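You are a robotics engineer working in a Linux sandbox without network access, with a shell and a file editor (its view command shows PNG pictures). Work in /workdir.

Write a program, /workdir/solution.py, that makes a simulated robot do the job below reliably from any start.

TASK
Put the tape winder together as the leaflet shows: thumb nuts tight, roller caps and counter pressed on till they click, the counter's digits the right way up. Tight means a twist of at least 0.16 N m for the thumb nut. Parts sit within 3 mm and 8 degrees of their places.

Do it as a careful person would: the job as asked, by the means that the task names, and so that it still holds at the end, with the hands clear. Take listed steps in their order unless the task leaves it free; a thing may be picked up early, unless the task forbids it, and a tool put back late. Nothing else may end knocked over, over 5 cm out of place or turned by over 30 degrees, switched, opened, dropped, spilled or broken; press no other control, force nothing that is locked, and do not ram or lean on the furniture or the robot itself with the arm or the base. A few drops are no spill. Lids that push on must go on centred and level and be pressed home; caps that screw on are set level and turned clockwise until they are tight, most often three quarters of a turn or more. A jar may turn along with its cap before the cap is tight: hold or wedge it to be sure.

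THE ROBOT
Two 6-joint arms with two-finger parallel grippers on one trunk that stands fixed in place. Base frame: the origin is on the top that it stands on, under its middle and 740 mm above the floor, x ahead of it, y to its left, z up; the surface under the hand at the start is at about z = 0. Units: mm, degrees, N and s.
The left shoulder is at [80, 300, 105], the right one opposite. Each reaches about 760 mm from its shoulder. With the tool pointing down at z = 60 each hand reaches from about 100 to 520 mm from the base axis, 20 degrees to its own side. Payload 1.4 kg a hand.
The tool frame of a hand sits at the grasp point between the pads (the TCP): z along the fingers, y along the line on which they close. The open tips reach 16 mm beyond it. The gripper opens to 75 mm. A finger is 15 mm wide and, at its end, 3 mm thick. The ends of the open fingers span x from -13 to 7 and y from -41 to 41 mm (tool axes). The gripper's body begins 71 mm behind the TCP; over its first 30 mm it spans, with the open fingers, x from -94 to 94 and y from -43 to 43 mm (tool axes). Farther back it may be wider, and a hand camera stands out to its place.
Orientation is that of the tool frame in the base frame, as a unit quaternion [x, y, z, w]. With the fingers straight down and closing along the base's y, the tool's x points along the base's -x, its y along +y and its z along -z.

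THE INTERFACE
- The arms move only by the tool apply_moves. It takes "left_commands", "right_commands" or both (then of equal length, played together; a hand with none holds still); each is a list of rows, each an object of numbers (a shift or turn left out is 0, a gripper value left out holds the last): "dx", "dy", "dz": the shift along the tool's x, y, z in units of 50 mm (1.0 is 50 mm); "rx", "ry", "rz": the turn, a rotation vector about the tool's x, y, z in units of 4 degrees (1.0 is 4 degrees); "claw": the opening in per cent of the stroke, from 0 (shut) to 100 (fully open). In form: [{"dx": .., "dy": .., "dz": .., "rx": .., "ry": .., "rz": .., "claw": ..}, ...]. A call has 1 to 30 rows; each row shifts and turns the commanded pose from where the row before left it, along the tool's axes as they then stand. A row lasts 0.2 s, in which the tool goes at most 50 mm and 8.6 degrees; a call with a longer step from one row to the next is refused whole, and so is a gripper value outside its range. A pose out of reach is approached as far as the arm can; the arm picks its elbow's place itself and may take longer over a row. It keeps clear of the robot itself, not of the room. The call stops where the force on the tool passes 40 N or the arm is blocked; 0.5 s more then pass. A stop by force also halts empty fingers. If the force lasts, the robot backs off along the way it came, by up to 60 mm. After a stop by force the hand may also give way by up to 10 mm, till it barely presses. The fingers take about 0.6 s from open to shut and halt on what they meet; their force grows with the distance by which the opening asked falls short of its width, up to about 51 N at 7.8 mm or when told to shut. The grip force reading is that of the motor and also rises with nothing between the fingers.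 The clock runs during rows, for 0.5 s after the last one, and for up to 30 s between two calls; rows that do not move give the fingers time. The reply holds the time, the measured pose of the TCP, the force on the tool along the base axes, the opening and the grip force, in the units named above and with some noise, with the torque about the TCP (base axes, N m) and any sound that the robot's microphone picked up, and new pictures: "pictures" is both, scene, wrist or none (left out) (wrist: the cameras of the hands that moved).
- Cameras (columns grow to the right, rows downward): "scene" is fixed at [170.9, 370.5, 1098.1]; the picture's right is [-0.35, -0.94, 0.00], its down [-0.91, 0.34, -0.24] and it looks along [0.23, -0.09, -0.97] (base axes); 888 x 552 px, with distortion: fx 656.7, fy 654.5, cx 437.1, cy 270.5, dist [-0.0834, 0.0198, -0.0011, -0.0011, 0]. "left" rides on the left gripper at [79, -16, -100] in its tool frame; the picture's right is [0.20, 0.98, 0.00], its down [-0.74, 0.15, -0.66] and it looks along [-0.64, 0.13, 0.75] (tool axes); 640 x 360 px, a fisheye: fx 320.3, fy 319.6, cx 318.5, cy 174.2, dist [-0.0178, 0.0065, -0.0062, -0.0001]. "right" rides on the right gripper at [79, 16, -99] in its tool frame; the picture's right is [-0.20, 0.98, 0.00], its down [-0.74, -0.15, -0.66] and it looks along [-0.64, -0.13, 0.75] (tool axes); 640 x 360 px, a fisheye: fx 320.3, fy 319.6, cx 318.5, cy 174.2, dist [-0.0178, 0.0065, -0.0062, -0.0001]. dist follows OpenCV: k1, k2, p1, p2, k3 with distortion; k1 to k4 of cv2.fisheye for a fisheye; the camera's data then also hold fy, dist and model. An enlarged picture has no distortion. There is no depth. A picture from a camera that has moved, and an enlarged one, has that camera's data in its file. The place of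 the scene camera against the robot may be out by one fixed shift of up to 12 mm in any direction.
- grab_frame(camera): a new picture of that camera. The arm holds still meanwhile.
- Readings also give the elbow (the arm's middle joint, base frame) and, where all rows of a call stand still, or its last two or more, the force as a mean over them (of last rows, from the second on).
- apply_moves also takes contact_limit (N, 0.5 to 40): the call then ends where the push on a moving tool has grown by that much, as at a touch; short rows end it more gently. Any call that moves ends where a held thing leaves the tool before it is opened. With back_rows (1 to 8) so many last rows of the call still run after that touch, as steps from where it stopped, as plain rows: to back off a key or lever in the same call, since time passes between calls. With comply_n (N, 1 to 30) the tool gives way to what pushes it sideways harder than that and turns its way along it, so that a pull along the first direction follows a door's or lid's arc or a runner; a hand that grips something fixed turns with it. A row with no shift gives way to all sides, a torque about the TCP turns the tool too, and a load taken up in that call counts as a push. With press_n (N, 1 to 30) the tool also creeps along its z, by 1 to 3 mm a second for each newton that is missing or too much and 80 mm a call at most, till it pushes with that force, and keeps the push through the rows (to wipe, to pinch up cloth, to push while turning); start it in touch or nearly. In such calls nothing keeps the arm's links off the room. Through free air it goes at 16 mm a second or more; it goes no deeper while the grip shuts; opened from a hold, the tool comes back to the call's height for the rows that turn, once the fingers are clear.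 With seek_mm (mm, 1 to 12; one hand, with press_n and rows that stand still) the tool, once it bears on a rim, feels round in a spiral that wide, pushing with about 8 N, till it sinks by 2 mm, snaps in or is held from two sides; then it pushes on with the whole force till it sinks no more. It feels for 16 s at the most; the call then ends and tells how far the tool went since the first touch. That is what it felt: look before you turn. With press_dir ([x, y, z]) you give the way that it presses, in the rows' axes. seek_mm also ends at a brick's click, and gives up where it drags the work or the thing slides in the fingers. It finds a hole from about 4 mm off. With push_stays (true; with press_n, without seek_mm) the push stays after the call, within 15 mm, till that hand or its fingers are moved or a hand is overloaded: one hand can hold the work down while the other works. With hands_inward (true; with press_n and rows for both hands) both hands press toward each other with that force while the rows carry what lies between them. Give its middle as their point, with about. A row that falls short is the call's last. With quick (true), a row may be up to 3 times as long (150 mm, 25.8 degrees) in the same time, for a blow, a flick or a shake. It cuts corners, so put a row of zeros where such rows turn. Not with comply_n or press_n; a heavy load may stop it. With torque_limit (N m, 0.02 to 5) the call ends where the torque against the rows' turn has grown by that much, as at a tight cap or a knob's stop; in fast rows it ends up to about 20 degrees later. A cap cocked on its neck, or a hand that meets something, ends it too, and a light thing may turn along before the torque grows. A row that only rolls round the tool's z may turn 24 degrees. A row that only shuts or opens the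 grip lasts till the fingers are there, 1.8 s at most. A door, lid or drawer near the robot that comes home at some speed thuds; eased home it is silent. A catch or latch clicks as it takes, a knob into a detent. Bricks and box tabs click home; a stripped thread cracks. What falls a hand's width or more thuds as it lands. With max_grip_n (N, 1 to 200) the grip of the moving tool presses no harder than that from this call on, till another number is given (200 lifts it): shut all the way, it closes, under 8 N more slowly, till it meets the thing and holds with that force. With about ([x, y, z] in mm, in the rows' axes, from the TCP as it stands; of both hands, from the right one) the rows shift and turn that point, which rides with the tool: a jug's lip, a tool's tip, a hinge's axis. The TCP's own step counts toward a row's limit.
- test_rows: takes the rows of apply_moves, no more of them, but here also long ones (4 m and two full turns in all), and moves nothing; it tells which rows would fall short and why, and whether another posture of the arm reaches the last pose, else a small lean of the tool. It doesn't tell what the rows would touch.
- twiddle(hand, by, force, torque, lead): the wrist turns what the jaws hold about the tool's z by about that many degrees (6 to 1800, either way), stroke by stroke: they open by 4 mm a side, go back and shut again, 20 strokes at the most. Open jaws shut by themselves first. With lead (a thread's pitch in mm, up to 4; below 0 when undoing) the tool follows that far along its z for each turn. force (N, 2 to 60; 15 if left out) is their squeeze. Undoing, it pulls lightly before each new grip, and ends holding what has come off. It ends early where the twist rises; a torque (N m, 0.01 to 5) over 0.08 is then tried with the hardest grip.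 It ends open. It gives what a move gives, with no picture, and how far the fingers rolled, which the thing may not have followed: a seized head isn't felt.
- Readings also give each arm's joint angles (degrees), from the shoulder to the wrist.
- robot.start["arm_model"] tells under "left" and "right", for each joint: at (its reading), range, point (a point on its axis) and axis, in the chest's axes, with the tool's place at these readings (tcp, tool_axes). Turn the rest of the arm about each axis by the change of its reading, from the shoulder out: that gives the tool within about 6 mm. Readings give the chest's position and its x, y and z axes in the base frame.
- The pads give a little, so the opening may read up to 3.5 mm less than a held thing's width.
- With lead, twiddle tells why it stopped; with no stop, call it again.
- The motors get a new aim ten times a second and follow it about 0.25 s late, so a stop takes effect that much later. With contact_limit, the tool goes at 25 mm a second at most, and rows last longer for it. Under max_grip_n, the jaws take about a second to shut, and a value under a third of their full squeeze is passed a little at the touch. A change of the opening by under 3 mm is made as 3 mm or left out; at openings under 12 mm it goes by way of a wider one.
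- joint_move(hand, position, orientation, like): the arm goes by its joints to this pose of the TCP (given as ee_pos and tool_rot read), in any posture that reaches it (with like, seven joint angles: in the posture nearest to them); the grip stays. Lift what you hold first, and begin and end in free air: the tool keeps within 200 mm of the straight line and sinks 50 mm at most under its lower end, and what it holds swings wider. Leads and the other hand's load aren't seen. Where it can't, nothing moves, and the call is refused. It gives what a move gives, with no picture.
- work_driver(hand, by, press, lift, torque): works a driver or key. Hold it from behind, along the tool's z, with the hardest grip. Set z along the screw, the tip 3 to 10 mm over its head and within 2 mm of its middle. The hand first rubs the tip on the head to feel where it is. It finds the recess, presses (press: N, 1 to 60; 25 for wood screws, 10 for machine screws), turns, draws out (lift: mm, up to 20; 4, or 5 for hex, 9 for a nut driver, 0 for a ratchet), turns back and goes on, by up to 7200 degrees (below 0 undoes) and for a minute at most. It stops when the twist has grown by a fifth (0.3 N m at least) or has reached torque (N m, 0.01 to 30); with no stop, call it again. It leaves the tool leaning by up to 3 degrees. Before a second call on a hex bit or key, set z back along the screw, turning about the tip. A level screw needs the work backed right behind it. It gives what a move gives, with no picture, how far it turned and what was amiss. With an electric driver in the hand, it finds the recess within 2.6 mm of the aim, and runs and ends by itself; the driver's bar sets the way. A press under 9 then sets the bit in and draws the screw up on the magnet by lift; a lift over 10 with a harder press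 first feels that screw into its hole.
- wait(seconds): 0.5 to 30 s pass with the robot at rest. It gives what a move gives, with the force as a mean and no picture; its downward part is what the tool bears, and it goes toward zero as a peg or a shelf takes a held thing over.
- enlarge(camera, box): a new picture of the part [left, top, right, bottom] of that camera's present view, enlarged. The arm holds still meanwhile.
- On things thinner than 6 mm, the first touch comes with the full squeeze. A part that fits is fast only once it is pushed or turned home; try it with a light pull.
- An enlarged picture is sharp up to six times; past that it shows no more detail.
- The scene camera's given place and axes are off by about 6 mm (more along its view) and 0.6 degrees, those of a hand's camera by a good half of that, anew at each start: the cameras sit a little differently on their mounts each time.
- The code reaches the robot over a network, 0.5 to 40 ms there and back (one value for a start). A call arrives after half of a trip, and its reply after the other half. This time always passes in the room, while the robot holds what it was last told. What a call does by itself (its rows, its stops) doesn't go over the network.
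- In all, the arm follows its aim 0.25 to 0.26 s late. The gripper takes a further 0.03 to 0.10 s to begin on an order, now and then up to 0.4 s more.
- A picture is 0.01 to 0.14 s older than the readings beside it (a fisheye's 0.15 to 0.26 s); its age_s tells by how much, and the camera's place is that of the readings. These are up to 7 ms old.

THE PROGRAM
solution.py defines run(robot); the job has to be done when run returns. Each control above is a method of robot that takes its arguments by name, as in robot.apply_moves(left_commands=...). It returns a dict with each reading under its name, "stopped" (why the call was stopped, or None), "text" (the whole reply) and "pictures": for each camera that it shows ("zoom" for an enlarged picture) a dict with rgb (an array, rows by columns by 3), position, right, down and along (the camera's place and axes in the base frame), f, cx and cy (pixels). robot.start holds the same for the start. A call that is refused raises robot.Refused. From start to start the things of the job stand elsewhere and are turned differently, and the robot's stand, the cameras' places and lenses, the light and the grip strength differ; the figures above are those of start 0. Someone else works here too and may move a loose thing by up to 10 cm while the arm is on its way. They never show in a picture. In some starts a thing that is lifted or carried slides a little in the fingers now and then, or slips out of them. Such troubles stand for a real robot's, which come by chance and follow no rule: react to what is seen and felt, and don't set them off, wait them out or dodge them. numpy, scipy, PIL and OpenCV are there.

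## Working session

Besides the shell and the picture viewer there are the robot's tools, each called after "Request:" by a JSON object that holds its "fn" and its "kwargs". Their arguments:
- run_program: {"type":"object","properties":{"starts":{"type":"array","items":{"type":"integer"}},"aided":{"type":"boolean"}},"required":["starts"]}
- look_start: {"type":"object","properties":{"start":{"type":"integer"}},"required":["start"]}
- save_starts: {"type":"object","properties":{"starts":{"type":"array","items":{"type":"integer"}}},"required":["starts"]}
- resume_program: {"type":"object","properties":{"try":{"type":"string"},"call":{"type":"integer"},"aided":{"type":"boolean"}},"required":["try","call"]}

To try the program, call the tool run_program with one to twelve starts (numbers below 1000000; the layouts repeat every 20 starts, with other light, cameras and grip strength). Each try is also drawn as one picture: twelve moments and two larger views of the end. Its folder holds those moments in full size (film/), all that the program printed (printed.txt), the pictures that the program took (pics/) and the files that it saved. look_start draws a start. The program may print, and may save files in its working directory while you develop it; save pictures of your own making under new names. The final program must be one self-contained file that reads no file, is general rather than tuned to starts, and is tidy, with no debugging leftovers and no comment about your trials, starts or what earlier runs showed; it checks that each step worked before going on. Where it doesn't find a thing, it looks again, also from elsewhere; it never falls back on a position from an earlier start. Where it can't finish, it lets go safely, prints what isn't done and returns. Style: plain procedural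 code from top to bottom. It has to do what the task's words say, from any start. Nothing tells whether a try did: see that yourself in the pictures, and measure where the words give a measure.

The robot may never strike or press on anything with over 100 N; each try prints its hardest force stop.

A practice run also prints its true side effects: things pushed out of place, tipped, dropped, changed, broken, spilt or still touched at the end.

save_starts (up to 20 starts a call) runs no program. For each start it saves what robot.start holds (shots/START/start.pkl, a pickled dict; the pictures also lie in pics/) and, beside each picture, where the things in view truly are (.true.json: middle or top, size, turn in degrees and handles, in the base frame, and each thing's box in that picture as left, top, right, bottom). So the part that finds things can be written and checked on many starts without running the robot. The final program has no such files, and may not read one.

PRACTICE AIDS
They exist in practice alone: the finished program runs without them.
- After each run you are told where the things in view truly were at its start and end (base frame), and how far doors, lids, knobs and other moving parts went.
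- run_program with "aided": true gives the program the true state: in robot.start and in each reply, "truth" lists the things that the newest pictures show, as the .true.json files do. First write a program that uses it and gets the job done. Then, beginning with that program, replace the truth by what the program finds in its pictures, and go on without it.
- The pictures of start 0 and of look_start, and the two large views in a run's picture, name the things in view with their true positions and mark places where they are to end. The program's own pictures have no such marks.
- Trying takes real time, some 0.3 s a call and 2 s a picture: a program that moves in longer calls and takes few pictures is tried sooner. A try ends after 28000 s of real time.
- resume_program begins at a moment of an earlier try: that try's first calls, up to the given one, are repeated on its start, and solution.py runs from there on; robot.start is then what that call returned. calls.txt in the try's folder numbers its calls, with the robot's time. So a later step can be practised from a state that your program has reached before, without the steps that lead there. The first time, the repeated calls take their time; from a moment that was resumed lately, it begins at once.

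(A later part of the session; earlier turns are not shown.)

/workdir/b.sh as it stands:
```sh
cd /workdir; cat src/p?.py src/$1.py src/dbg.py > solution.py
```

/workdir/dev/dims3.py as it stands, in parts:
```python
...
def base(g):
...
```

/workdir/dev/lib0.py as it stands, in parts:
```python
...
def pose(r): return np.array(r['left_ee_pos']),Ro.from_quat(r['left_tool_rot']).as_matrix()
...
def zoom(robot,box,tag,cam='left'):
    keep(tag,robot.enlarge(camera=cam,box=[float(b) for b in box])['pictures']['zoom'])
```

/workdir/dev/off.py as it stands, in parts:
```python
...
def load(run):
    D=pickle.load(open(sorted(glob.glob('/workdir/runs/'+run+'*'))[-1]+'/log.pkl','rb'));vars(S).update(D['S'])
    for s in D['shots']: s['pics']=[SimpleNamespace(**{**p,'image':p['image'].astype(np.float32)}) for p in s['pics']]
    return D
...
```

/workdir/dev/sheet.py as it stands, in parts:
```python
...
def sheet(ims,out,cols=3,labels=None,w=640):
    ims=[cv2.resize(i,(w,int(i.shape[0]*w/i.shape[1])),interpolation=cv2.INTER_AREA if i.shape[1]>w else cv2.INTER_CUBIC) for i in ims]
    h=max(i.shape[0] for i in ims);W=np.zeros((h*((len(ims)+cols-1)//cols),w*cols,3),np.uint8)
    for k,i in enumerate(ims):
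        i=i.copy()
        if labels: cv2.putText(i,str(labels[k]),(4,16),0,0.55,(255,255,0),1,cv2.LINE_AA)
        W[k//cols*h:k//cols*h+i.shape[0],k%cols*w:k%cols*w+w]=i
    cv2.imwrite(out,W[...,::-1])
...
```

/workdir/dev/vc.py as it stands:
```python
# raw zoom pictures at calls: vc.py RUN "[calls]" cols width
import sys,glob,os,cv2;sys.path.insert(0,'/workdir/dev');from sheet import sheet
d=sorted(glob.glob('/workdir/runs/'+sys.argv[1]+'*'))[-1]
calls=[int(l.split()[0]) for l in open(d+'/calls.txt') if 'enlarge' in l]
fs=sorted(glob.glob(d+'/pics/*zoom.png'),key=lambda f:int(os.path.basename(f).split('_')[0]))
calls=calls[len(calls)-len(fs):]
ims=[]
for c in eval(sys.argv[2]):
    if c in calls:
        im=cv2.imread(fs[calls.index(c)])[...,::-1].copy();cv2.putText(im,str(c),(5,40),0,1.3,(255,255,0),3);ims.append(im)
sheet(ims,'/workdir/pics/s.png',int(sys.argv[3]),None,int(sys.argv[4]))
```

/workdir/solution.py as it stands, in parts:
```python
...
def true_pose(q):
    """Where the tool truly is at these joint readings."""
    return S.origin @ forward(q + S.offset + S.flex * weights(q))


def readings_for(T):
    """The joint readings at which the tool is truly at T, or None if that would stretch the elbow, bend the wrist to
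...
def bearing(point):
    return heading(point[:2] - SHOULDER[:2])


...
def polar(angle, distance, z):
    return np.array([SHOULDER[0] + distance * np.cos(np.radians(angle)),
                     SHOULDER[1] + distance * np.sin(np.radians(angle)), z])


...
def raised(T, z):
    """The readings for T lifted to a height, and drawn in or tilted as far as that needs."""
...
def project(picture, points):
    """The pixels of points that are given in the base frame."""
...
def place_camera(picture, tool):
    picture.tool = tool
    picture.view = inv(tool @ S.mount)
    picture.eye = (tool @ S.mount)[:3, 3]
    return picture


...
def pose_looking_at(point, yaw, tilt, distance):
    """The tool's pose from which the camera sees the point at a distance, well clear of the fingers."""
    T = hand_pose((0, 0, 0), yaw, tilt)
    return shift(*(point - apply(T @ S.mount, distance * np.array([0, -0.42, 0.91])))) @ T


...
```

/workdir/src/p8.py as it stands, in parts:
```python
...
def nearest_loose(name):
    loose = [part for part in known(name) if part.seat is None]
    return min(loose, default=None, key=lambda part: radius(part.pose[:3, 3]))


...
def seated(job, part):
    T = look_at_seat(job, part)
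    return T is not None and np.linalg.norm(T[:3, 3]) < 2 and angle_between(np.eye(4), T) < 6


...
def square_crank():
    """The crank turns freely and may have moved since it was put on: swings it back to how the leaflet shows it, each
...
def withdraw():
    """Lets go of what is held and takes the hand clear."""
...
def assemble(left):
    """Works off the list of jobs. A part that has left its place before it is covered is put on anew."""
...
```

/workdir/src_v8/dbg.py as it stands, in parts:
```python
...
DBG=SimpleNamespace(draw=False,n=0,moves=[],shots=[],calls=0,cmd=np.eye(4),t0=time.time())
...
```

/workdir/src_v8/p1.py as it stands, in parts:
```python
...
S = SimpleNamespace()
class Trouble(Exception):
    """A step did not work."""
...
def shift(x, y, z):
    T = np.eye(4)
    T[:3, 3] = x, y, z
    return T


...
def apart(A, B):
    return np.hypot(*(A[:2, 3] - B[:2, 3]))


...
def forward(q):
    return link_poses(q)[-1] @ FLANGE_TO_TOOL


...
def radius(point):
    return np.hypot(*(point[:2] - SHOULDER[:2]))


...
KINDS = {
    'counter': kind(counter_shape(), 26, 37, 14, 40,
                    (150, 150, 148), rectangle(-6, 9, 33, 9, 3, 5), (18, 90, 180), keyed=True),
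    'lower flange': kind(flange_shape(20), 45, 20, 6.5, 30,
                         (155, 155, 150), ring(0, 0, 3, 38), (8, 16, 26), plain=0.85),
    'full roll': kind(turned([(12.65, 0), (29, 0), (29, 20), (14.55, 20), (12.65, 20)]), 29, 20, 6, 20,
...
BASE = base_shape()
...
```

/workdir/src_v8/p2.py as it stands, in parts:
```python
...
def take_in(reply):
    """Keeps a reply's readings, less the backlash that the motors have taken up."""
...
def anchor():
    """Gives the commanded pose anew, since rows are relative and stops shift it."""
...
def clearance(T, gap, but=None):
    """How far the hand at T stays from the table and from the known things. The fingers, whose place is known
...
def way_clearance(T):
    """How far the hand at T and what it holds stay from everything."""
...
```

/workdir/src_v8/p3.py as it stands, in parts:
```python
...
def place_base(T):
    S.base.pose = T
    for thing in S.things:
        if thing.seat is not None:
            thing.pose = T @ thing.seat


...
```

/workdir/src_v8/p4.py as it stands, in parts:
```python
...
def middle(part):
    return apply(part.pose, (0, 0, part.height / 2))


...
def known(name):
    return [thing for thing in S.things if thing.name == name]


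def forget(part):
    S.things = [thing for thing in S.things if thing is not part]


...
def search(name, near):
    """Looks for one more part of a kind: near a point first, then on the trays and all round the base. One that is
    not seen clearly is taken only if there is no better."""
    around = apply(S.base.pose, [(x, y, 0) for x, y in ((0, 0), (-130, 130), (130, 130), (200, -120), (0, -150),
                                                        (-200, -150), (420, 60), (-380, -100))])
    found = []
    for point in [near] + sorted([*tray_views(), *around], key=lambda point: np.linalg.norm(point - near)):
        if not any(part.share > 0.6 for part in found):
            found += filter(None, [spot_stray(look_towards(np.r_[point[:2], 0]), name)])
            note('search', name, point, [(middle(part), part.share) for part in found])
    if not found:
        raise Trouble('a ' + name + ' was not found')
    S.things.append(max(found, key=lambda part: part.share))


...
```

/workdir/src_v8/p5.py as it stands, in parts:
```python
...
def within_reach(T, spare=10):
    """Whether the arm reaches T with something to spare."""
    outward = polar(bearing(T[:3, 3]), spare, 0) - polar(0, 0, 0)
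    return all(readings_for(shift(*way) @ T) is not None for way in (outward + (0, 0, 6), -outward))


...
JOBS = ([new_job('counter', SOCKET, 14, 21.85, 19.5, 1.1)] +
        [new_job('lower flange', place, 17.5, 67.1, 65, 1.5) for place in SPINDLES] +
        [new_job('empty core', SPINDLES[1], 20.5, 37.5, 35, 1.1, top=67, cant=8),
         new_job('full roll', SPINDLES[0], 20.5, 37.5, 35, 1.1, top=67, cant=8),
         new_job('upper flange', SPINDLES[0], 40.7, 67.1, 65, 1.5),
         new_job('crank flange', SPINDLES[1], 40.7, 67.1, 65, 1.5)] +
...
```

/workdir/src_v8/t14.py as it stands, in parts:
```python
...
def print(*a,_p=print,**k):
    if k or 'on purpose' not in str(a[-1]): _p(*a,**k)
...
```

Request:
{"fn": "run_program", "kwargs": {"starts": [139]}}

```text
start 139: the program ran to its end; ended at 139 s after 58 calls; force stops 0; side effects: none; picture: runs/061_start139/film.png
truly, at the start (base frame, mm): winder base middle [392.0, 275.0, 34.0], turned -136.0 degrees; lower flange middle [707.0, 445.0, 14.0], turned -135.0 degrees; lower flange middle [622.0, 361.0, 14.0], turned -135.0 degrees; full roll middle [631.0, 539.0, 14.0], turned -135.0 degrees; upper flange middle [304.0, 42.0, 12.0], turned -135.0 degrees; empty core middle [576.0, 484.0, 14.0], turned -135.0 degrees; crank flange middle [219.0, -42.0, 12.0], turned -135.0 degrees; guide roller middle [260.0, 120.0, 16.0], turned -135.0 degrees; guide roller middle [222.0, 82.0, 16.0], turned -135.0 degrees; guide roller middle [184.0, 44.0, 16.0], turned -135.0 degrees; thumb nut middle [99.0, 47.0, 13.0], turned 135.0 degrees; thumb nut middle [143.0, 3.0, 13.0], turned 135.0 degrees; roller cap middle [216.0, 164.0, 11.0], turned 135.0 degrees; roller cap middle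 [178.0, 126.0, 11.0], turned 135.0 degrees; roller cap middle [140.0, 88.0, 11.0], turned 135.0 degrees; counter middle [525.0, 433.0, 23.0], turned -135.0 degrees
truly, at the end (base frame, mm): winder base middle [392.0, 275.0, 34.0], turned -136.0 degrees; lower flange middle [707.0, 445.0, 14.0], turned -135.0 degrees; lower flange middle [622.0, 361.0, 14.0], turned -135.0 degrees; full roll middle [631.0, 539.0, 14.0], turned -135.0 degrees; upper flange middle [304.0, 42.0, 12.0], turned -135.0 degrees; empty core middle [576.0, 484.0, 14.0], turned -135.0 degrees; crank flange middle [219.0, -42.0, 12.0], turned -135.0 degrees; guide roller middle [260.0, 120.0, 16.0], turned -135.0 degrees; guide roller middle [222.0, 82.0, 16.0], turned -135.0 degrees; guide roller middle [184.0, 44.0, 16.0], turned -135.0 degrees; thumb nut middle [99.0, 47.0, 13.0], turned 135.0 degrees; thumb nut middle [143.0, 3.0, 13.0], turned 135.0 degrees; roller cap middle [216.0, 164.0, 11.0], turned 135.0 degrees; roller cap middle [178.0, 126.0, 11.0], turned 135.0 degrees; roller cap middle [140.0, 88.0, 11.0], turned 135.0 degrees; counter middle [525.0, 433.0, 23.0], turned -135.0 degrees
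Giving up: test ends here
Not done: counter, lower flange, lower flange, empty core, full roll, upper flange, crank flange, thumb nut, thumb nut, guide roller, guide roller, guide roller, roller cap, roller cap, roller cap, direction of the crank
```

```bash
cd /workdir && ls runs/061_start139/*.pkl && cat > src/t22.py <<'E'
import glob
def run(robot):
    vars(S).update(pickle.load(open(sorted(glob.glob('/workdir/runs/061_start139/ck*.pkl'))[0],'rb')))
    S.robot=robot;S.aim=None;S.base.form=BASE;DBG.calls=459;DBG.draw=DBG.keep=True
    take_in(robot.start);S.aim=S.q;S.command=forward(S.q);anchor()
    for p in S.things:
        if p.name in KINDS: vars(p).update(vars(KINDS[p.name]))
    for job in JOBS[:8]:
        nearest_loose(job.name).seat=job.seat
    place_base(S.base.pose)
    left=list(JOBS[8:])
    try:
        assemble(left);print('crank',square_crank())
    except Trouble as t: print('Giving up',t)
    withdraw();print([j.name for j in left])
E
sh b.sh t22 && python3 -c "import solution"
```

```text
runs/061_start139/ck56.pkl
runs/061_start139/log.pkl
```

Request:
{"fn": "resume_program", "kwargs": {"try": "060_start139", "call": 459}}

```text
start 139: the program ran to its end; ended at 2232 s after 742 calls; force stops 0; side effects: none; picture: runs/062_start139/film.png
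truly, at the start (base frame, mm): winder base middle [392.0, 275.0, 34.0], turned -136.0 degrees; lower flange middle [707.0, 445.0, 14.0], turned -135.0 degrees; lower flange middle [622.0, 361.0, 14.0], turned -135.0 degrees; full roll middle [631.0, 539.0, 14.0], turned -135.0 degrees; upper flange middle [304.0, 42.0, 12.0], turned -135.0 degrees; empty core middle [576.0, 484.0, 14.0], turned -135.0 degrees; crank flange middle [219.0, -42.0, 12.0], turned -135.0 degrees; guide roller middle [260.0, 120.0, 16.0], turned -135.0 degrees; guide roller middle [222.0, 82.0, 16.0], turned -135.0 degrees; guide roller middle [184.0, 44.0, 16.0], turned -135.0 degrees; thumb nut middle [99.0, 47.0, 13.0], turned 135.0 degrees; thumb nut middle [143.0, 3.0, 13.0], turned 135.0 degrees; roller cap middle [216.0, 164.0, 11.0], turned 135.0 degrees; roller cap middle [178.0, 126.0, 11.0], turned 135.0 degrees; roller cap middle [140.0, 88.0, 11.0], turned 135.0 degrees; counter middle [525.0, 433.0, 23.0], turned -135.0 degrees
truly, at the end (base frame, mm): winder base middle [392.0, 275.0, 34.0], turned -136.0 degrees; lower flange middle [344.0, 201.0, 28.0], turned -173.0 degrees; lower flange middle [468.0, 320.0, 28.0], turned -119.0 degrees; full roll middle [468.0, 320.0, 31.0], turned -166.0 degrees; upper flange middle [257.0, 354.0, 26.0], turned 51.0 degrees; empty core middle [344.0, 201.0, 31.0], turned -167.0 degrees; crank flange middle [344.0, 201.0, 49.0], turned -136.0 degrees; guide roller middle [260.0, 120.0, 16.0], turned -135.0 degrees; guide roller middle [222.0, 82.0, 16.0], turned -135.0 degrees; guide roller middle [184.0, 44.0, 16.0], turned -135.0 degrees; thumb nut middle [344.0, 200.0, 67.0], turned 151.0 degrees; roller cap middle [216.0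, 164.0, 11.0], turned 135.0 degrees; roller cap middle [178.0, 126.0, 11.0], turned 135.0 degrees; roller cap middle [140.0, 88.0, 11.0], turned 135.0 degrees; counter middle [413.0, 253.0, 33.0], turned -135.0 degrees; roller tray middle [219.0, 42.0, 6.0], turned -135.0 degrees
The upper flange has left its place.
Trying again: a upper flange was not found
Trying again: a upper flange was not found
Trying again: a upper flange was not found
Trying again: a upper flange was not found
Trying again: a upper flange was not found
Trying again: a upper flange was not found
Trying again: a upper flange was not found
Trying again: a upper flange was not found
Trying again: a upper flange was not found
Trying again: a upper flange was not found
Trying again: a upper flange was not found
Trying again: a upper flange was not found
Giving up the upper flange could not be fitted
['upper flange', 'thumb nut', 'guide roller', 'guide roller', 'guide roller', 'roller cap', 'roller cap', 'roller cap']
```

```bash
cd /workdir; ./LL 062 459 600 170 | head -70
```

```text
[460] ===== thumb nut None
[460] plan thumb nut ((-104.76), 16, 0) 4.33
[464] loose thumb nut [139.87 4.31 8.97] moved [-1.15 1.8 3.21] lean 0.12 0.77 0.35
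[466] loose thumb nut [139.14 4.38 9.72] moved [-0.73 0.06 0.75] lean 0.12 0.85 0.41
[467] grasp miss [ 0.7 0.62 -0.75 -0.17 -0.3 -0.06]
[468] gap 29.1 30 33.6
[470] held thumb nut [ 0.4 -0.01 -0.9 -0.36 -1.28 -0. ] 0.92
[474] base [-0.09 -0.29 -0.96 -0.05 0.32 -0.15] 0.49
[474] on seat upper flange [ 0.44 -0.15 -4.1 -0.3 0.62 -0. ] 0.17 0.91
[478] base [ 0.24 -0.27 -0.2 0.12 0.18 -0.47] 0.55
[478] on seat upper flange [ 0.13 -0.27 -5.11 -0.47 -0.3 0. ] 0.2 0.9
[482] base [-0.34 -0.02 0.3 0.12 0.22 0.15] 0.57
[482] on seat upper flange [-0.01 -0.23 3.76 -0.19 -0.17 0. ] 0.17 1.48
[482] set down [254.8 355.85 23.42] 1.23
[493] search thumb nut [257.79 356. 0.7 ] [(array([257.03, 356.56, 8.78]), (0.75))]
[493] ===== upper flange None
[497] search upper flange [390.74 276.38 -1.68] [(array([433.19, 349.64, 46.53]), (0.71))]
[497] righting upper flange ((17.64), (311.26), 0, 0)
[501] loose upper flange [436.35 347.17 40.17] moved [-0.02 1.17 0.01] lean 36.99 0.84 1.1
[503] loose upper flange [436.65 346.59 40.45] moved [ 0.29 -0.59 0.28] lean 37.02 0.89 1.22
[507] grasp miss [-0.27 -1.15 2.3 -0.61 -0.45 0.11]
[508] gap 22.6 24 28.1
[510] held upper flange [-0.49 -0.05 -0.33 -0.68 0.01 0. ] 0.84
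[510] set down [261.52 359.87 25.78] 6.73
[524] search upper flange [252.5 352.28 19.69] []
[531] search upper flange [286.8 384.52 -1.98] []
[538] search upper flange [163.4 224.29 -2.69] []
[545] search upper flange [390.74 276.38 -1.68] []
[548] search upper flange [430.99 523.11 -1.22] []
[551] search upper flange [387.11 92.56 -1.91] []
[554] search upper flange [199.13 64.46 -2.73] []
[557] search upper flange [574.55 272.74 -0.91] []
[560] search upper flange [261.5 -0.43 -2.54] []
[563] search upper flange [623.93 445.04 -0.5 ] []
[566] search upper flange [679.37 387.36 -0.34] []
[569] search upper flange [129.53 -57.93 -3.16] []
[572] search upper flange [595.4 611.8 -0.42] []
[581] search upper flange [390.74 276.38 -1.68] []
[588] search upper flange [390.74 276.38 -1.68] []
[595] search upper flange [286.8 384.52 -1.98] []
[598] search upper flange [574.55 272.74 -0.91] []
```

```bash
cd /workdir && grep -c . runs/062_start139/calls.txt; head -3 runs/062_start139/calls.txt; ls runs/062_start139/pics | grep -c zoom.png; python3 dev/vc.py 062_start139 "list(range(495,540))" 6 330; ./LL 062 508 532 200 | head; grep -E "^\[5(1[0-9]|2[0-4])\]" runs/062_start139/log.txt | cut -c1-190 | head -30
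```

```text
1201
1 1.8 s apply_moves
2 3.5 s apply_moves
3 4.2 s joint_move
268
[508] gap 22.6 24 28.1
[510] held upper flange [-0.49 -0.05 -0.33 -0.68 0.01 0. ] 0.84
[510] set down [261.52 359.87 25.78] 6.73
[524] search upper flange [252.5 352.28 19.69] []
[531] search upper flange [286.8 384.52 -1.98] []
[510] held upper flange [-0.49 -0.05 -0.33 -0.68  0.01  0.  ] 0.84
[510] set down [261.52 359.87  25.78] 6.73
[524]    stray? upper flange [256.19 355.95  25.86] lean 8.0 0.3 0.73 41 0.77
[524]    stray? upper flange [256.18 355.94  25.9 ] lean 8.0 0.32 0.73 41 0.77
[524]    stray? upper flange [257.38 355.59  25.92] lean 8.0 2.25 0.72 44 0.77
[524]    stray? upper flange [250.1  354.3   31.06] lean 8.0 3.29 0.62 36 0.77
[524]    stray? upper flange [234.93 350.3   43.92] lean 16.0 13.47 0.77 26 9
[524]    stray? upper flange [234.07 352.55  39.74] lean 16.0 16.67 0.12 16 9
[524]    stray? upper flange [234.11 350.23  39.02] lean 16.0 16.18 0.08 12 9
[524]    stray? upper flange [234.97 352.51  46.97] lean 16.0 10.75 0.74 26 9
[524]    stray? upper flange [248.63 351.24  33.49] lean 0.0 5.02 0.83 34 9
[524]    stray? upper flange [240.46 341.72  55.16] lean 26.0 27.71 0.09 58 0.8
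[524]    stray? upper flange [224.81 347.63  50.86] lean 26.0 28.78 0.65 33 9
[524]    stray? upper flange [233.73 350.85  47.88] lean 26.0 25.54 0.04 28 9
[524]    stray? upper flange [230.13 340.97  48.79] lean 26.0 24.04 0.43 34 9
[524]    stray? upper flange [274.57 326.49  10.95] lean 0.0 0.11 0.05 19 9
[524] search upper flange [252.5  352.28  19.69] []
```

View /workdir/pics/s.png

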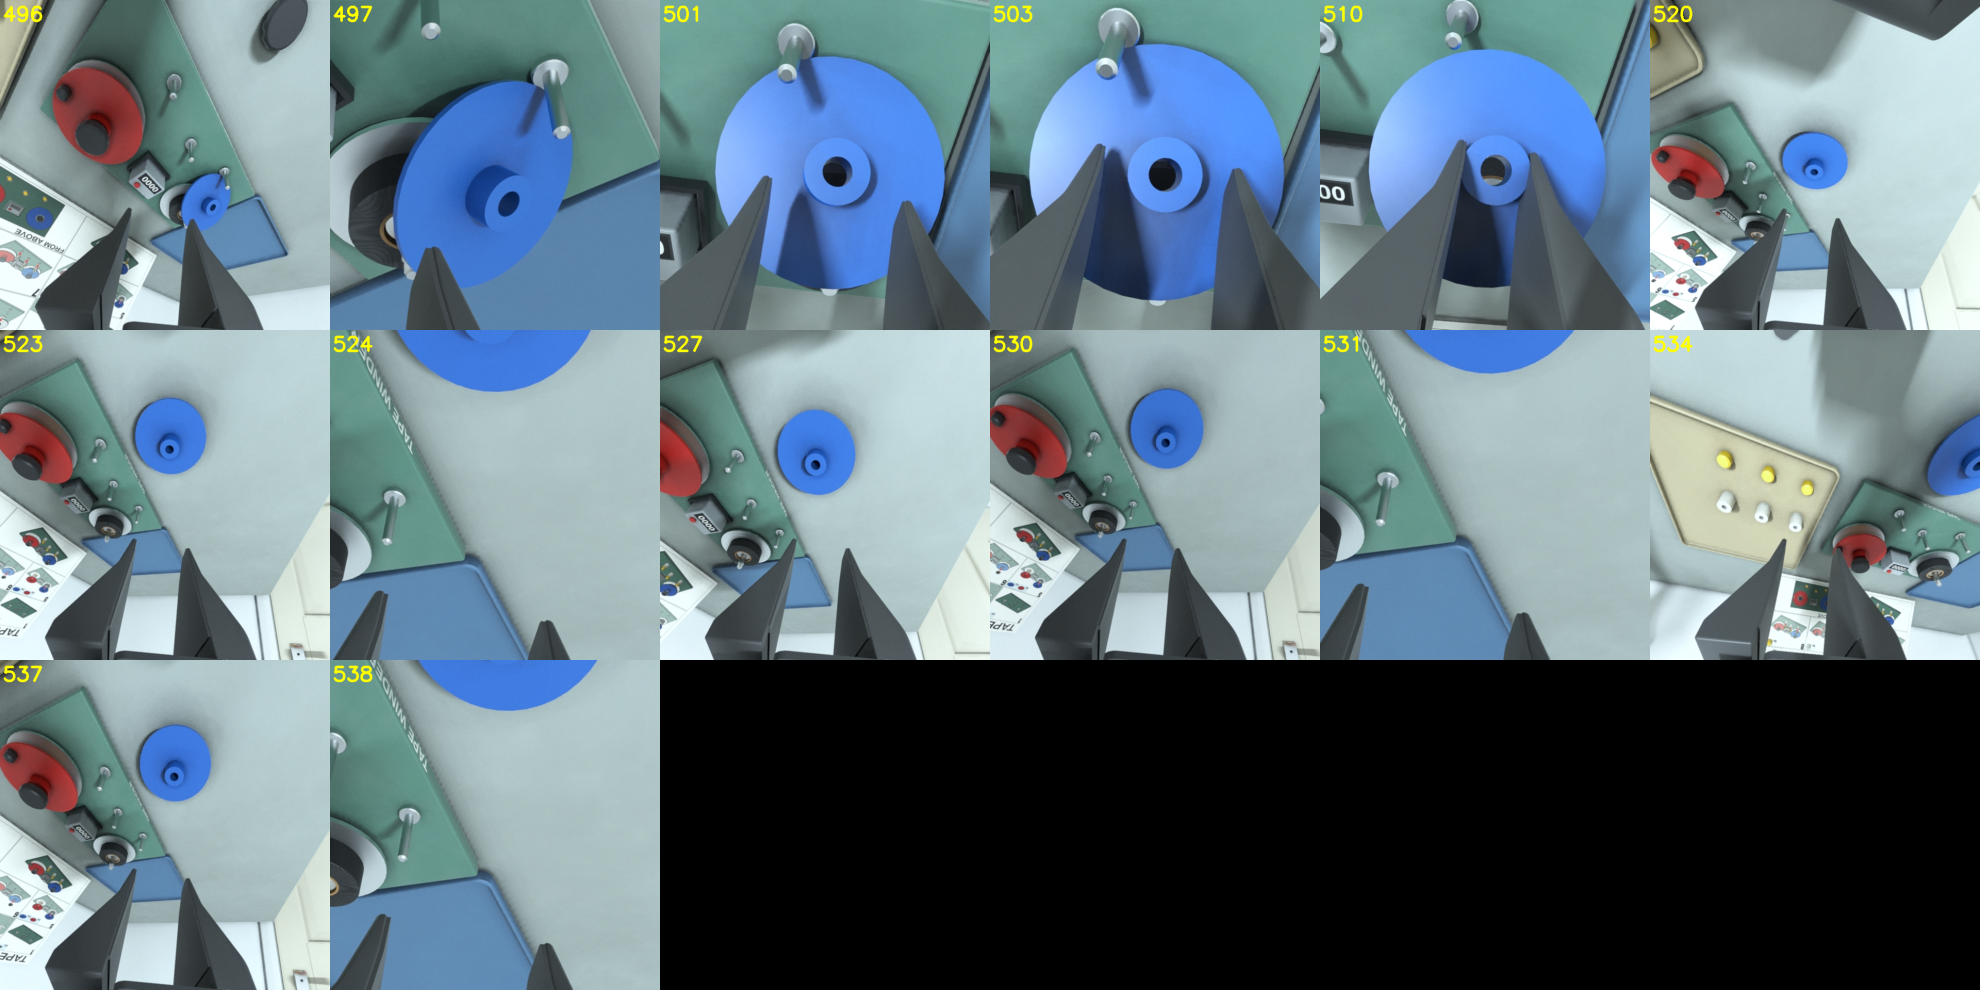

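```bash
cd /workdir && cat > /tmp/v.py <<'E'
import sys,pickle;sys.path.insert(0,'/workdir')
from solution import *
vars(S).update(pickle.load(open('/workdir/runs/061_start139/ck56.pkl','rb')))
def pix(T,point):
    P=true_pose(raised(T,130));return project(place_camera(S.lens,P),point[None])[0].round(),round(P[2,3])
for d in (290,200):
  for r in (130,160,190,220,250,280,320,400,550,650,750):
    point=polar(10,r,10);least=np.interp(r,(300,700),(14,33))
    C=[(a,t) for a in (0,-40,40,-75,75) for t in np.arange(least,max(least,26)+1,3)]
    ok=[c for c in C if readings_for(pose_looking_at(point,bearing(point)+c[0],c[1],d)) is not None]
    old=[c for c in ok if c[0]==0] or [C[0]]
    f=lambda c:(c[0],round(c[1]),*pix(pose_looking_at(point,bearing(point)+c[0],c[1],d),point))
    print(d,r,'old',f(old[0]),'new',f(ok[0]) if ok else None)
E
python3 /tmp/v.py | sed 's/np.float64//g; s/array//g'; grep -n "def look_towards" -A7 src/p*.py; grep -n "def plan_setting_down" -A22 src/p*.py | tail -9; grep -n "0.6 \* part.reach" src/p*.py
```

```text
290 130 old (0, 14, ([352., -69.]), 188) new None
290 160 old (0, 14, ([340., -36.]), 188) new None
290 190 old (0, 14, ([330.,  -5.]), 188) new None
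290 220 old (0, 20, ([319.,  36.]), 182) new (0, 20, ([319.,  36.]), 182)
290 250 old (0, 17, ([319.,  36.]), 185) new (0, 17, ([319.,  36.]), 185)
290 280 old (0, 14, ([319.,  36.]), 188) new (0, 14, ([319.,  36.]), 188)
290 320 old (0, 15, ([319.,  36.]), 187) new (0, 15, ([319.,  36.]), 187)
290 400 old (0, 19, ([319.,  36.]), 183) new (0, 19, ([319.,  36.]), 183)
290 550 old (0, 26, ([319.,  36.]), 175) new (0, 26, ([319.,  36.]), 175)
290 650 old (0, 31, ([311.,  63.]), 167) new None
290 750 old (0, 33, ([301.,  99.]), 163) new None
200 130 old (0, 14, ([320.,  22.]), 130) new (0, 14, ([320.,  22.]), 130)
200 160 old (0, 14, ([320.,  22.]), 130) new (0, 14, ([320.,  22.]), 130)
200 190 old (0, 14, ([320.,  22.]), 130) new (0, 14, ([320.,  22.]), 130)
200 220 old (0, 14, ([320.,  22.]), 130) new (0, 14, ([320.,  22.]), 130)
200 250 old (0, 14, ([320.,  22.]), 130) new (0, 14, ([320.,  22.]), 130)
200 280 old (0, 14, ([320.,  22.]), 130) new (0, 14, ([320.,  22.]), 130)
200 320 old (0, 15, ([320.,  21.]), 130) new (0, 15, ([320.,  21.]), 130)
200 400 old (0, 19, ([320.,  19.]), 130) new (0, 19, ([320.,  19.]), 130)
200 550 old (0, 26, ([319.,  25.]), 130) new (0, 26, ([319.,  25.]), 130)
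200 650 old (0, 31, ([305.,  77.]), 130) new None
200 750 old (0, 33, ([296., 113.]), 130) new None
src/p4.py:157:def look_towards(point, distance=290):
src/p4.py-158-    """Brings the camera over a point, or as near to that as the arm can, and takes a wide picture."""
src/p4.py-159-    least = np.interp(radius(point), (300, 700), (14, 33))
src/p4.py-160-    poses = [pose_looking_at(point, bearing(point), tilt, distance) for tilt in np.arange(least, max(least, 26) + 1, 3)]
src/p4.py-161-    travel(next((T for T in poses if readings_for(T) is not None), poses[0]), 130)
src/p4.py-162-    return wide_picture()
src/p4.py-163-
src/p4.py-164-
src/p5.py-126-        if within_reach(T) and clearance(T, S.width + 12) > 6 and way_clearance(shift(0, 0, 22) @ T) > 6:
src/p5.py-127-            return T
src/p5.py-128-    raise Trouble('there is no place to set the ' + S.held.name + ' down')
src/p5.py-129-
src/p5.py-130-
src/p5.py-131-def new_job(name, place, z, mouth, inside, play, top=0, cant=0, swing=0):
src/p5.py-132-    """Where a part goes on the base. Its foot meets its guide at the height mouth, with that much play, is on the
src/p5.py-133-    guide below the height inside, and has to clear the height top before. It is offered with a cant, and needs room
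src/p5.py-134-    for a swing to both sides. The job keeps the heights as counted from the seat."""
src/p4.py:154:            all(np.linalg.norm(middle(part) - middle(other)) > 0.6 * part.reach for other in others))
```

```bash
cd /workdir && python3 - <<'E'
def sub(f,a,b):
    s=open(f).read(); assert s.count(a)==1,(f,a,s.count(a)); open(f,'w').write(s.replace(a,b))
sub('src/p4.py','''            all(np.linalg.norm(middle(part) - middle(other)) > 0.6 * part.reach for other in others))''',
'''            all(np.linalg.norm(middle(part) - middle(other)) > 0.6 * min(part.reach, other.reach) for other in others))''')
sub('src/p4.py','''    least = np.interp(radius(point), (300, 700), (14, 33))
''','''    least = np.interp(radius(point), (300, 700), (14, 33))
    distance = min(distance, np.interp(radius(point), (150, 235), (200, 290)))
''')
sub('src/p5.py','''        if within_reach(T) and clearance(T, S.width + 12) > 6 and way_clearance(shift(0, 0, 22) @ T) > 6:
''','''        free = all(apart(T @ S.grip, other.pose) > S.held.reach + other.reach + 15
                   for other in S.things[1:] if other is not S.held and other.seat is None)
        if free and within_reach(T) and clearance(T, S.width + 12) > 6 and way_clearance(shift(0, 0, 22) @ T) > 6:
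''')
s=open('src/p4.py').read()
print([l for l in s.split('\n') if 'was not found' in l])
sub('src/p4.py',"""raise Trouble('a ' + name + ' was not found')""","""raise Trouble('no ' + name + ' was found')""")
E
sh b.sh t22 && python3 -c "import solution"
```

```text
["        raise Trouble('a ' + name + ' was not found')"]
```

Request:
{"fn": "resume_program", "kwargs": {"try": "060_start139", "call": 459}}

```text
start 139: the program ran to its end; ended at 1700 s after 426 calls; force stops 0; side effects: none; picture: runs/063_start139/film.png
truly, at the start (base frame, mm): winder base middle [392.0, 275.0, 34.0], turned -136.0 degrees; lower flange middle [707.0, 445.0, 14.0], turned -135.0 degrees; lower flange middle [622.0, 361.0, 14.0], turned -135.0 degrees; full roll middle [631.0, 539.0, 14.0], turned -135.0 degrees; upper flange middle [304.0, 42.0, 12.0], turned -135.0 degrees; empty core middle [576.0, 484.0, 14.0], turned -135.0 degrees; crank flange middle [219.0, -42.0, 12.0], turned -135.0 degrees; guide roller middle [260.0, 120.0, 16.0], turned -135.0 degrees; guide roller middle [222.0, 82.0, 16.0], turned -135.0 degrees; guide roller middle [184.0, 44.0, 16.0], turned -135.0 degrees; thumb nut middle [99.0, 47.0, 13.0], turned 135.0 degrees; thumb nut middle [143.0, 3.0, 13.0], turned 135.0 degrees; roller cap middle [216.0, 164.0, 11.0], turned 135.0 degrees; roller cap middle [178.0, 126.0, 11.0], turned 135.0 degrees; roller cap middle [140.0, 88.0, 11.0], turned 135.0 degrees; counter middle [525.0, 433.0, 23.0], turned -135.0 degrees
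truly, at the end (base frame, mm): winder base middle [392.0, 275.0, 34.0], turned -136.0 degrees; lower flange middle [344.0, 201.0, 28.0], turned -173.0 degrees; lower flange middle [468.0, 320.0, 28.0], turned -119.0 degrees; full roll middle [468.0, 320.0, 31.0], turned -166.0 degrees; upper flange middle [467.0, 321.0, 49.0], turned 63.0 degrees; empty core middle [344.0, 201.0, 31.0], turned -167.0 degrees; crank flange middle [344.0, 201.0, 49.0], turned -136.0 degrees; guide roller middle [396.0, 359.0, 30.0], turned -80.0 degrees; guide roller middle [364.0, 304.0, 30.0], turned -76.0 degrees; guide roller middle [307.0, 273.0, 30.0], turned -80.0 degrees; thumb nut middle [344.0, 200.0, 67.0], turned 151.0 degrees; thumb nut middle [467.0, 321.0, 67.0], turned -132.0 degrees; roller cap middle [396.0, 360.0, 50.0], turned -172.0 degrees; roller cap middle [364.0, 303.0, 50.0], turned -161.0 degrees; roller cap middle [307.0, 273.0, 50.0], turned -168.0 degrees; counter middle [413.0, 253.0, 33.0], turned -135.0 degrees
The upper flange has left its place.
crank True
[]
```

```bash
cd /workdir; ./LL 063 459 2000 130 | grep -E "on seat|=====" | head -40; python3 - <<'E'
import glob,os,cv2,sys
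sys.path.insert(0,'/workdir/dev');from sheet import sheet
ims=[]
for st in (133,135):
    d='/workdir/runs/060_start%d'%st
    calls=[int(l.split()[0]) for l in open(d+'/calls.txt') if 'enlarge' in l]
    fs=sorted(glob.glob(d+'/pics/*zoom.png'),key=lambda f:int(os.path.basename(f).split('_')[0]))
    sel=[i for i,c in enumerate(calls) if c>64][:118:3][:40]
    for i in sel:
        im=cv2.imread(fs[i])[...,::-1].copy();cv2.putText(im,'%d/%d'%(st,calls[i]),(5,70),0,2.2,(255,255,0),5);ims.append(im)
sheet(ims,'/workdir/pics/s.png',14,None,140)
E
```

```text
[460] ===== thumb nut None
[474] on seat upper flange [ 0.22 -0.2 -3.83 -0.77 0.42 0. ] 0.17 1.04
[478] on seat upper flange [-0.13 -0.21 4.35 0.56 -0.21 0. ] 0.19 1.52
[482] on seat upper flange [-0.18 -0.21 3.81 0.34 0.27 -0. ] 0.16 1.45
[493] ===== upper flange None
[542] on seat full roll [-0.43 0.62 0.3 0.65 1.31 -0. ] 0.96 0.69
[553] on seat upper flange [ 0.25 0.1 0.23 -0.09 -0.27 -0. ] 0.79 0.82
[553] ===== thumb nut None
[567] on seat upper flange [ 0.17 0. 0.11 -0.1 -0.26 0. ] 0.87 0.81
[719] on seat thumb nut [-0.02 0.14 -0.45 -0.56 -0.59 -0. ] 0.9 0.58
[723] ===== guide roller None
[745] on seat guide roller [ 0.78 -0.02 1.24 0.02 0.2 -0. ] 0.9 0.3
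[745] ===== guide roller None
[768] on seat guide roller [ 0.67 -0.85 1.24 0.2 0.02 0. ] 0.89 0.27
[768] ===== guide roller None
[791] on seat guide roller [ 0.55 -0.66 1.01 0.24 0.27 0. ] 0.9 0.26
[791] ===== roller cap None
[804] on seat guide roller [ 0.89 -0.15 1.55 -0.1 -0.12 0. ] 0.9 0.24
[818] on seat roller cap [ 0.05 -0.19 -0.79 0.05 0.39 0. ] 0.83 1.28
[818] ===== roller cap None
[832] on seat guide roller [ 0.59 -0.95 1.69 0.02 0.15 -0. ] 0.91 0.33
[848] on seat roller cap [ 0.19 -0.04 -0.54 0.48 0.3 0. ] 0.84 1.23
[848] ===== roller cap None
[862] on seat guide roller [ 0.5 -0.64 1.35 -0.25 0.27 -0. ] 0.9 0.26
[879] on seat roller cap [ 0.14 0.16 -0.86 0.3 0.71 -0. ] 0.8 0.76
```

View /workdir/pics/s.png

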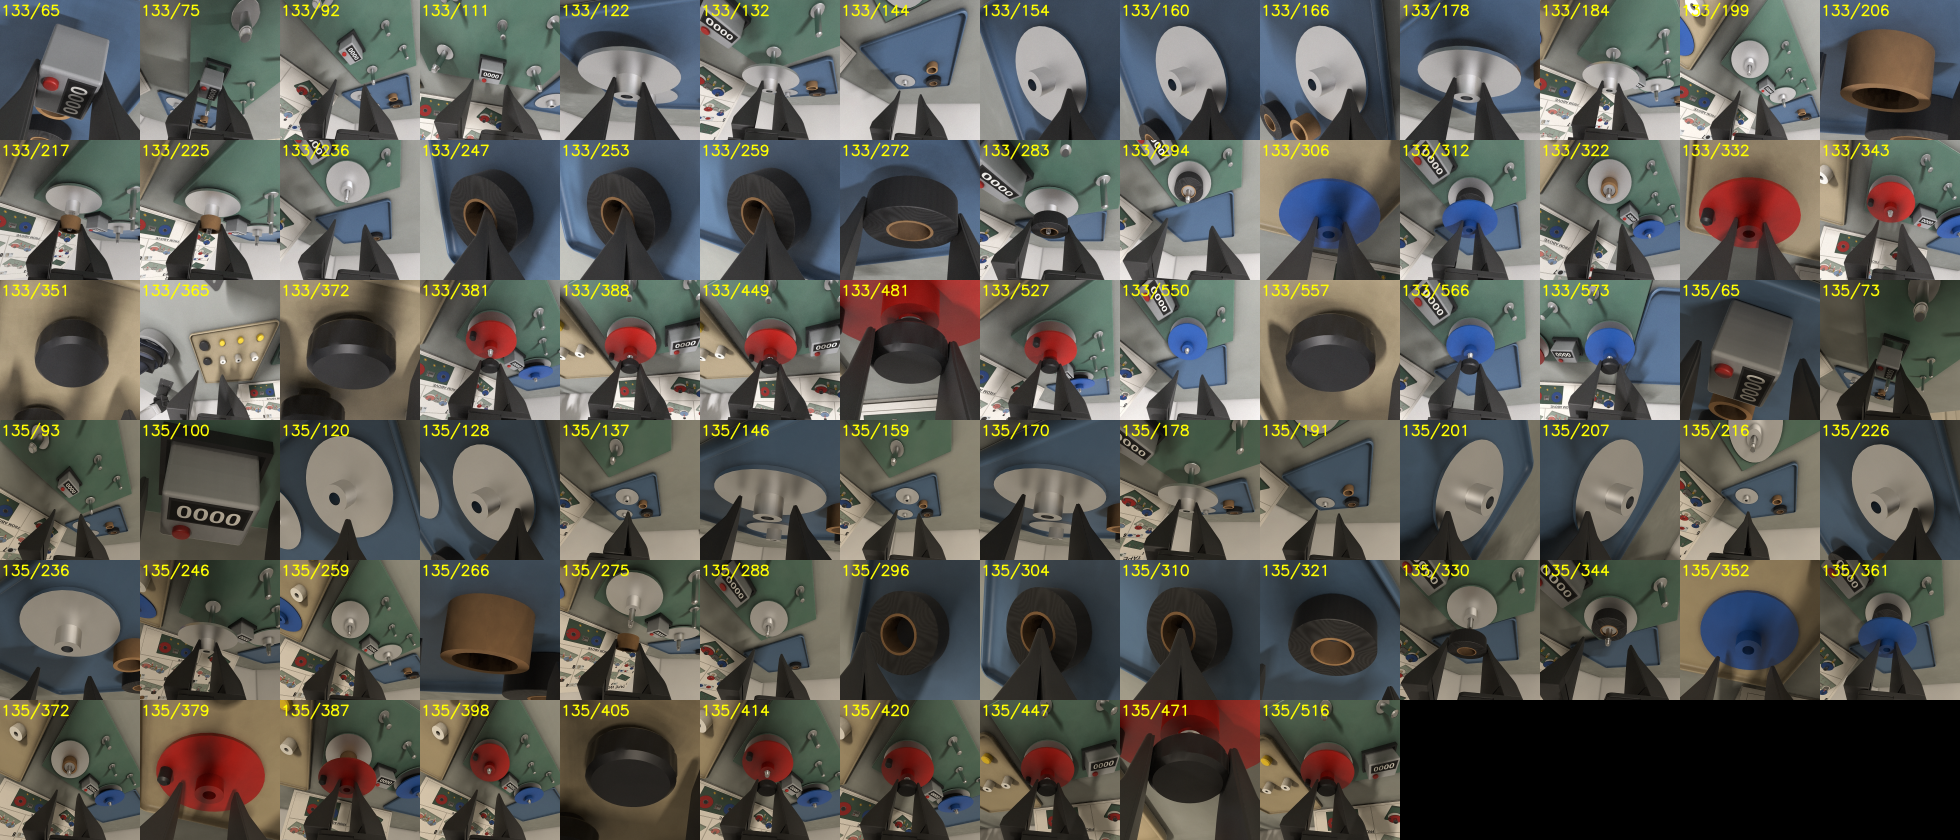

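```bash
cd /workdir && python3 - <<'E'
import glob,re,numpy as np,collections
D=collections.defaultdict(list)
for d in sorted(glob.glob('/workdir/runs/05[56]_start*'))+glob.glob('/workdir/runs/063*'):
    for l in open(d+'/log.txt'):
        m=re.match(r'\[(\d+)\] on seat ([a-z ]+) \[(.*?)\] (\S+) (\S+)',l)
        if m and float(m[4])>0.5:
            x=np.array(m[3].split(),float);D[m[2]].append(np.r_[x[2],np.hypot(*x[:2]),np.linalg.norm(x[:3]),np.linalg.norm(x[3:]),float(m[4])])
for k,v in D.items():
    v=np.array(v);print('%-13s n%3d z %.2f±%.2f xy %.2f max %.2f norm max %.2f ang max %.1f share min %.2f'%(k,len(v),v[:,0].mean(),v[:,0].std(),v[:,1].mean(),v[:,1].max(),v[:,2].max(),v[:,3].max(),v[:,4].min()))
E
```

```text
counter       n 14 z 0.36±0.23 xy 1.10 max 1.38 norm max 1.58 ang max 0.8 share min 0.84
lower flange  n 56 z 0.63±0.19 xy 0.52 max 0.71 norm max 1.34 ang max 0.3 share min 0.61
empty core    n 28 z 0.31±0.25 xy 0.61 max 1.02 norm max 1.22 ang max 0.4 share min 0.92
full roll     n 29 z -0.05±0.22 xy 0.78 max 1.60 norm max 1.68 ang max 1.5 share min 0.89
upper flange  n 30 z 0.27±0.27 xy 0.32 max 0.53 norm max 0.71 ang max 0.4 share min 0.77
crank flange  n 28 z 0.17±0.31 xy 0.29 max 0.51 norm max 0.99 ang max 2.1 share min 0.81
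thumb nut     n 29 z -0.17±0.34 xy 0.34 max 0.71 norm max 1.07 ang max 0.9 share min 0.73
guide roller  n 90 z 1.04±0.31 xy 0.80 max 1.29 norm max 2.12 ang max 0.4 share min 0.89
roller cap    n 45 z -0.83±0.18 xy 0.16 max 0.36 norm max 1.27 ang max 0.8 share min 0.80
```

```bash
cd /workdir && python3 - <<'E'
def sub(f,a,b):
    s=open(f).read(); assert s.count(a)==1,(f,a,s.count(a)); open(f,'w').write(s.replace(a,b))
sub('src/p8.py','np.linalg.norm(T[:3, 3]) < 2 and','np.linalg.norm(T[:3, 3]) < 2.5 and')
E
cat > src/t23.py <<'E'
_still=still_there
FAKED=set()
def still_there(job):
    ok=_still(job)
    i=[j is job for j in JOBS].index(True)
    mine=(2,3,6,10) if S.base.pose[0,3]>420 else (1,4,5,11)
    if ok and i in mine and i not in FAKED:
        FAKED.add(i)
        forget(next(p for p in known(job.name) if p.seat is not None and apart(p.seat,job.seat)<1))
        return False
    return ok
E
sh b.sh t23 && python3 -c "import solution"
```

```text
(no output)
```

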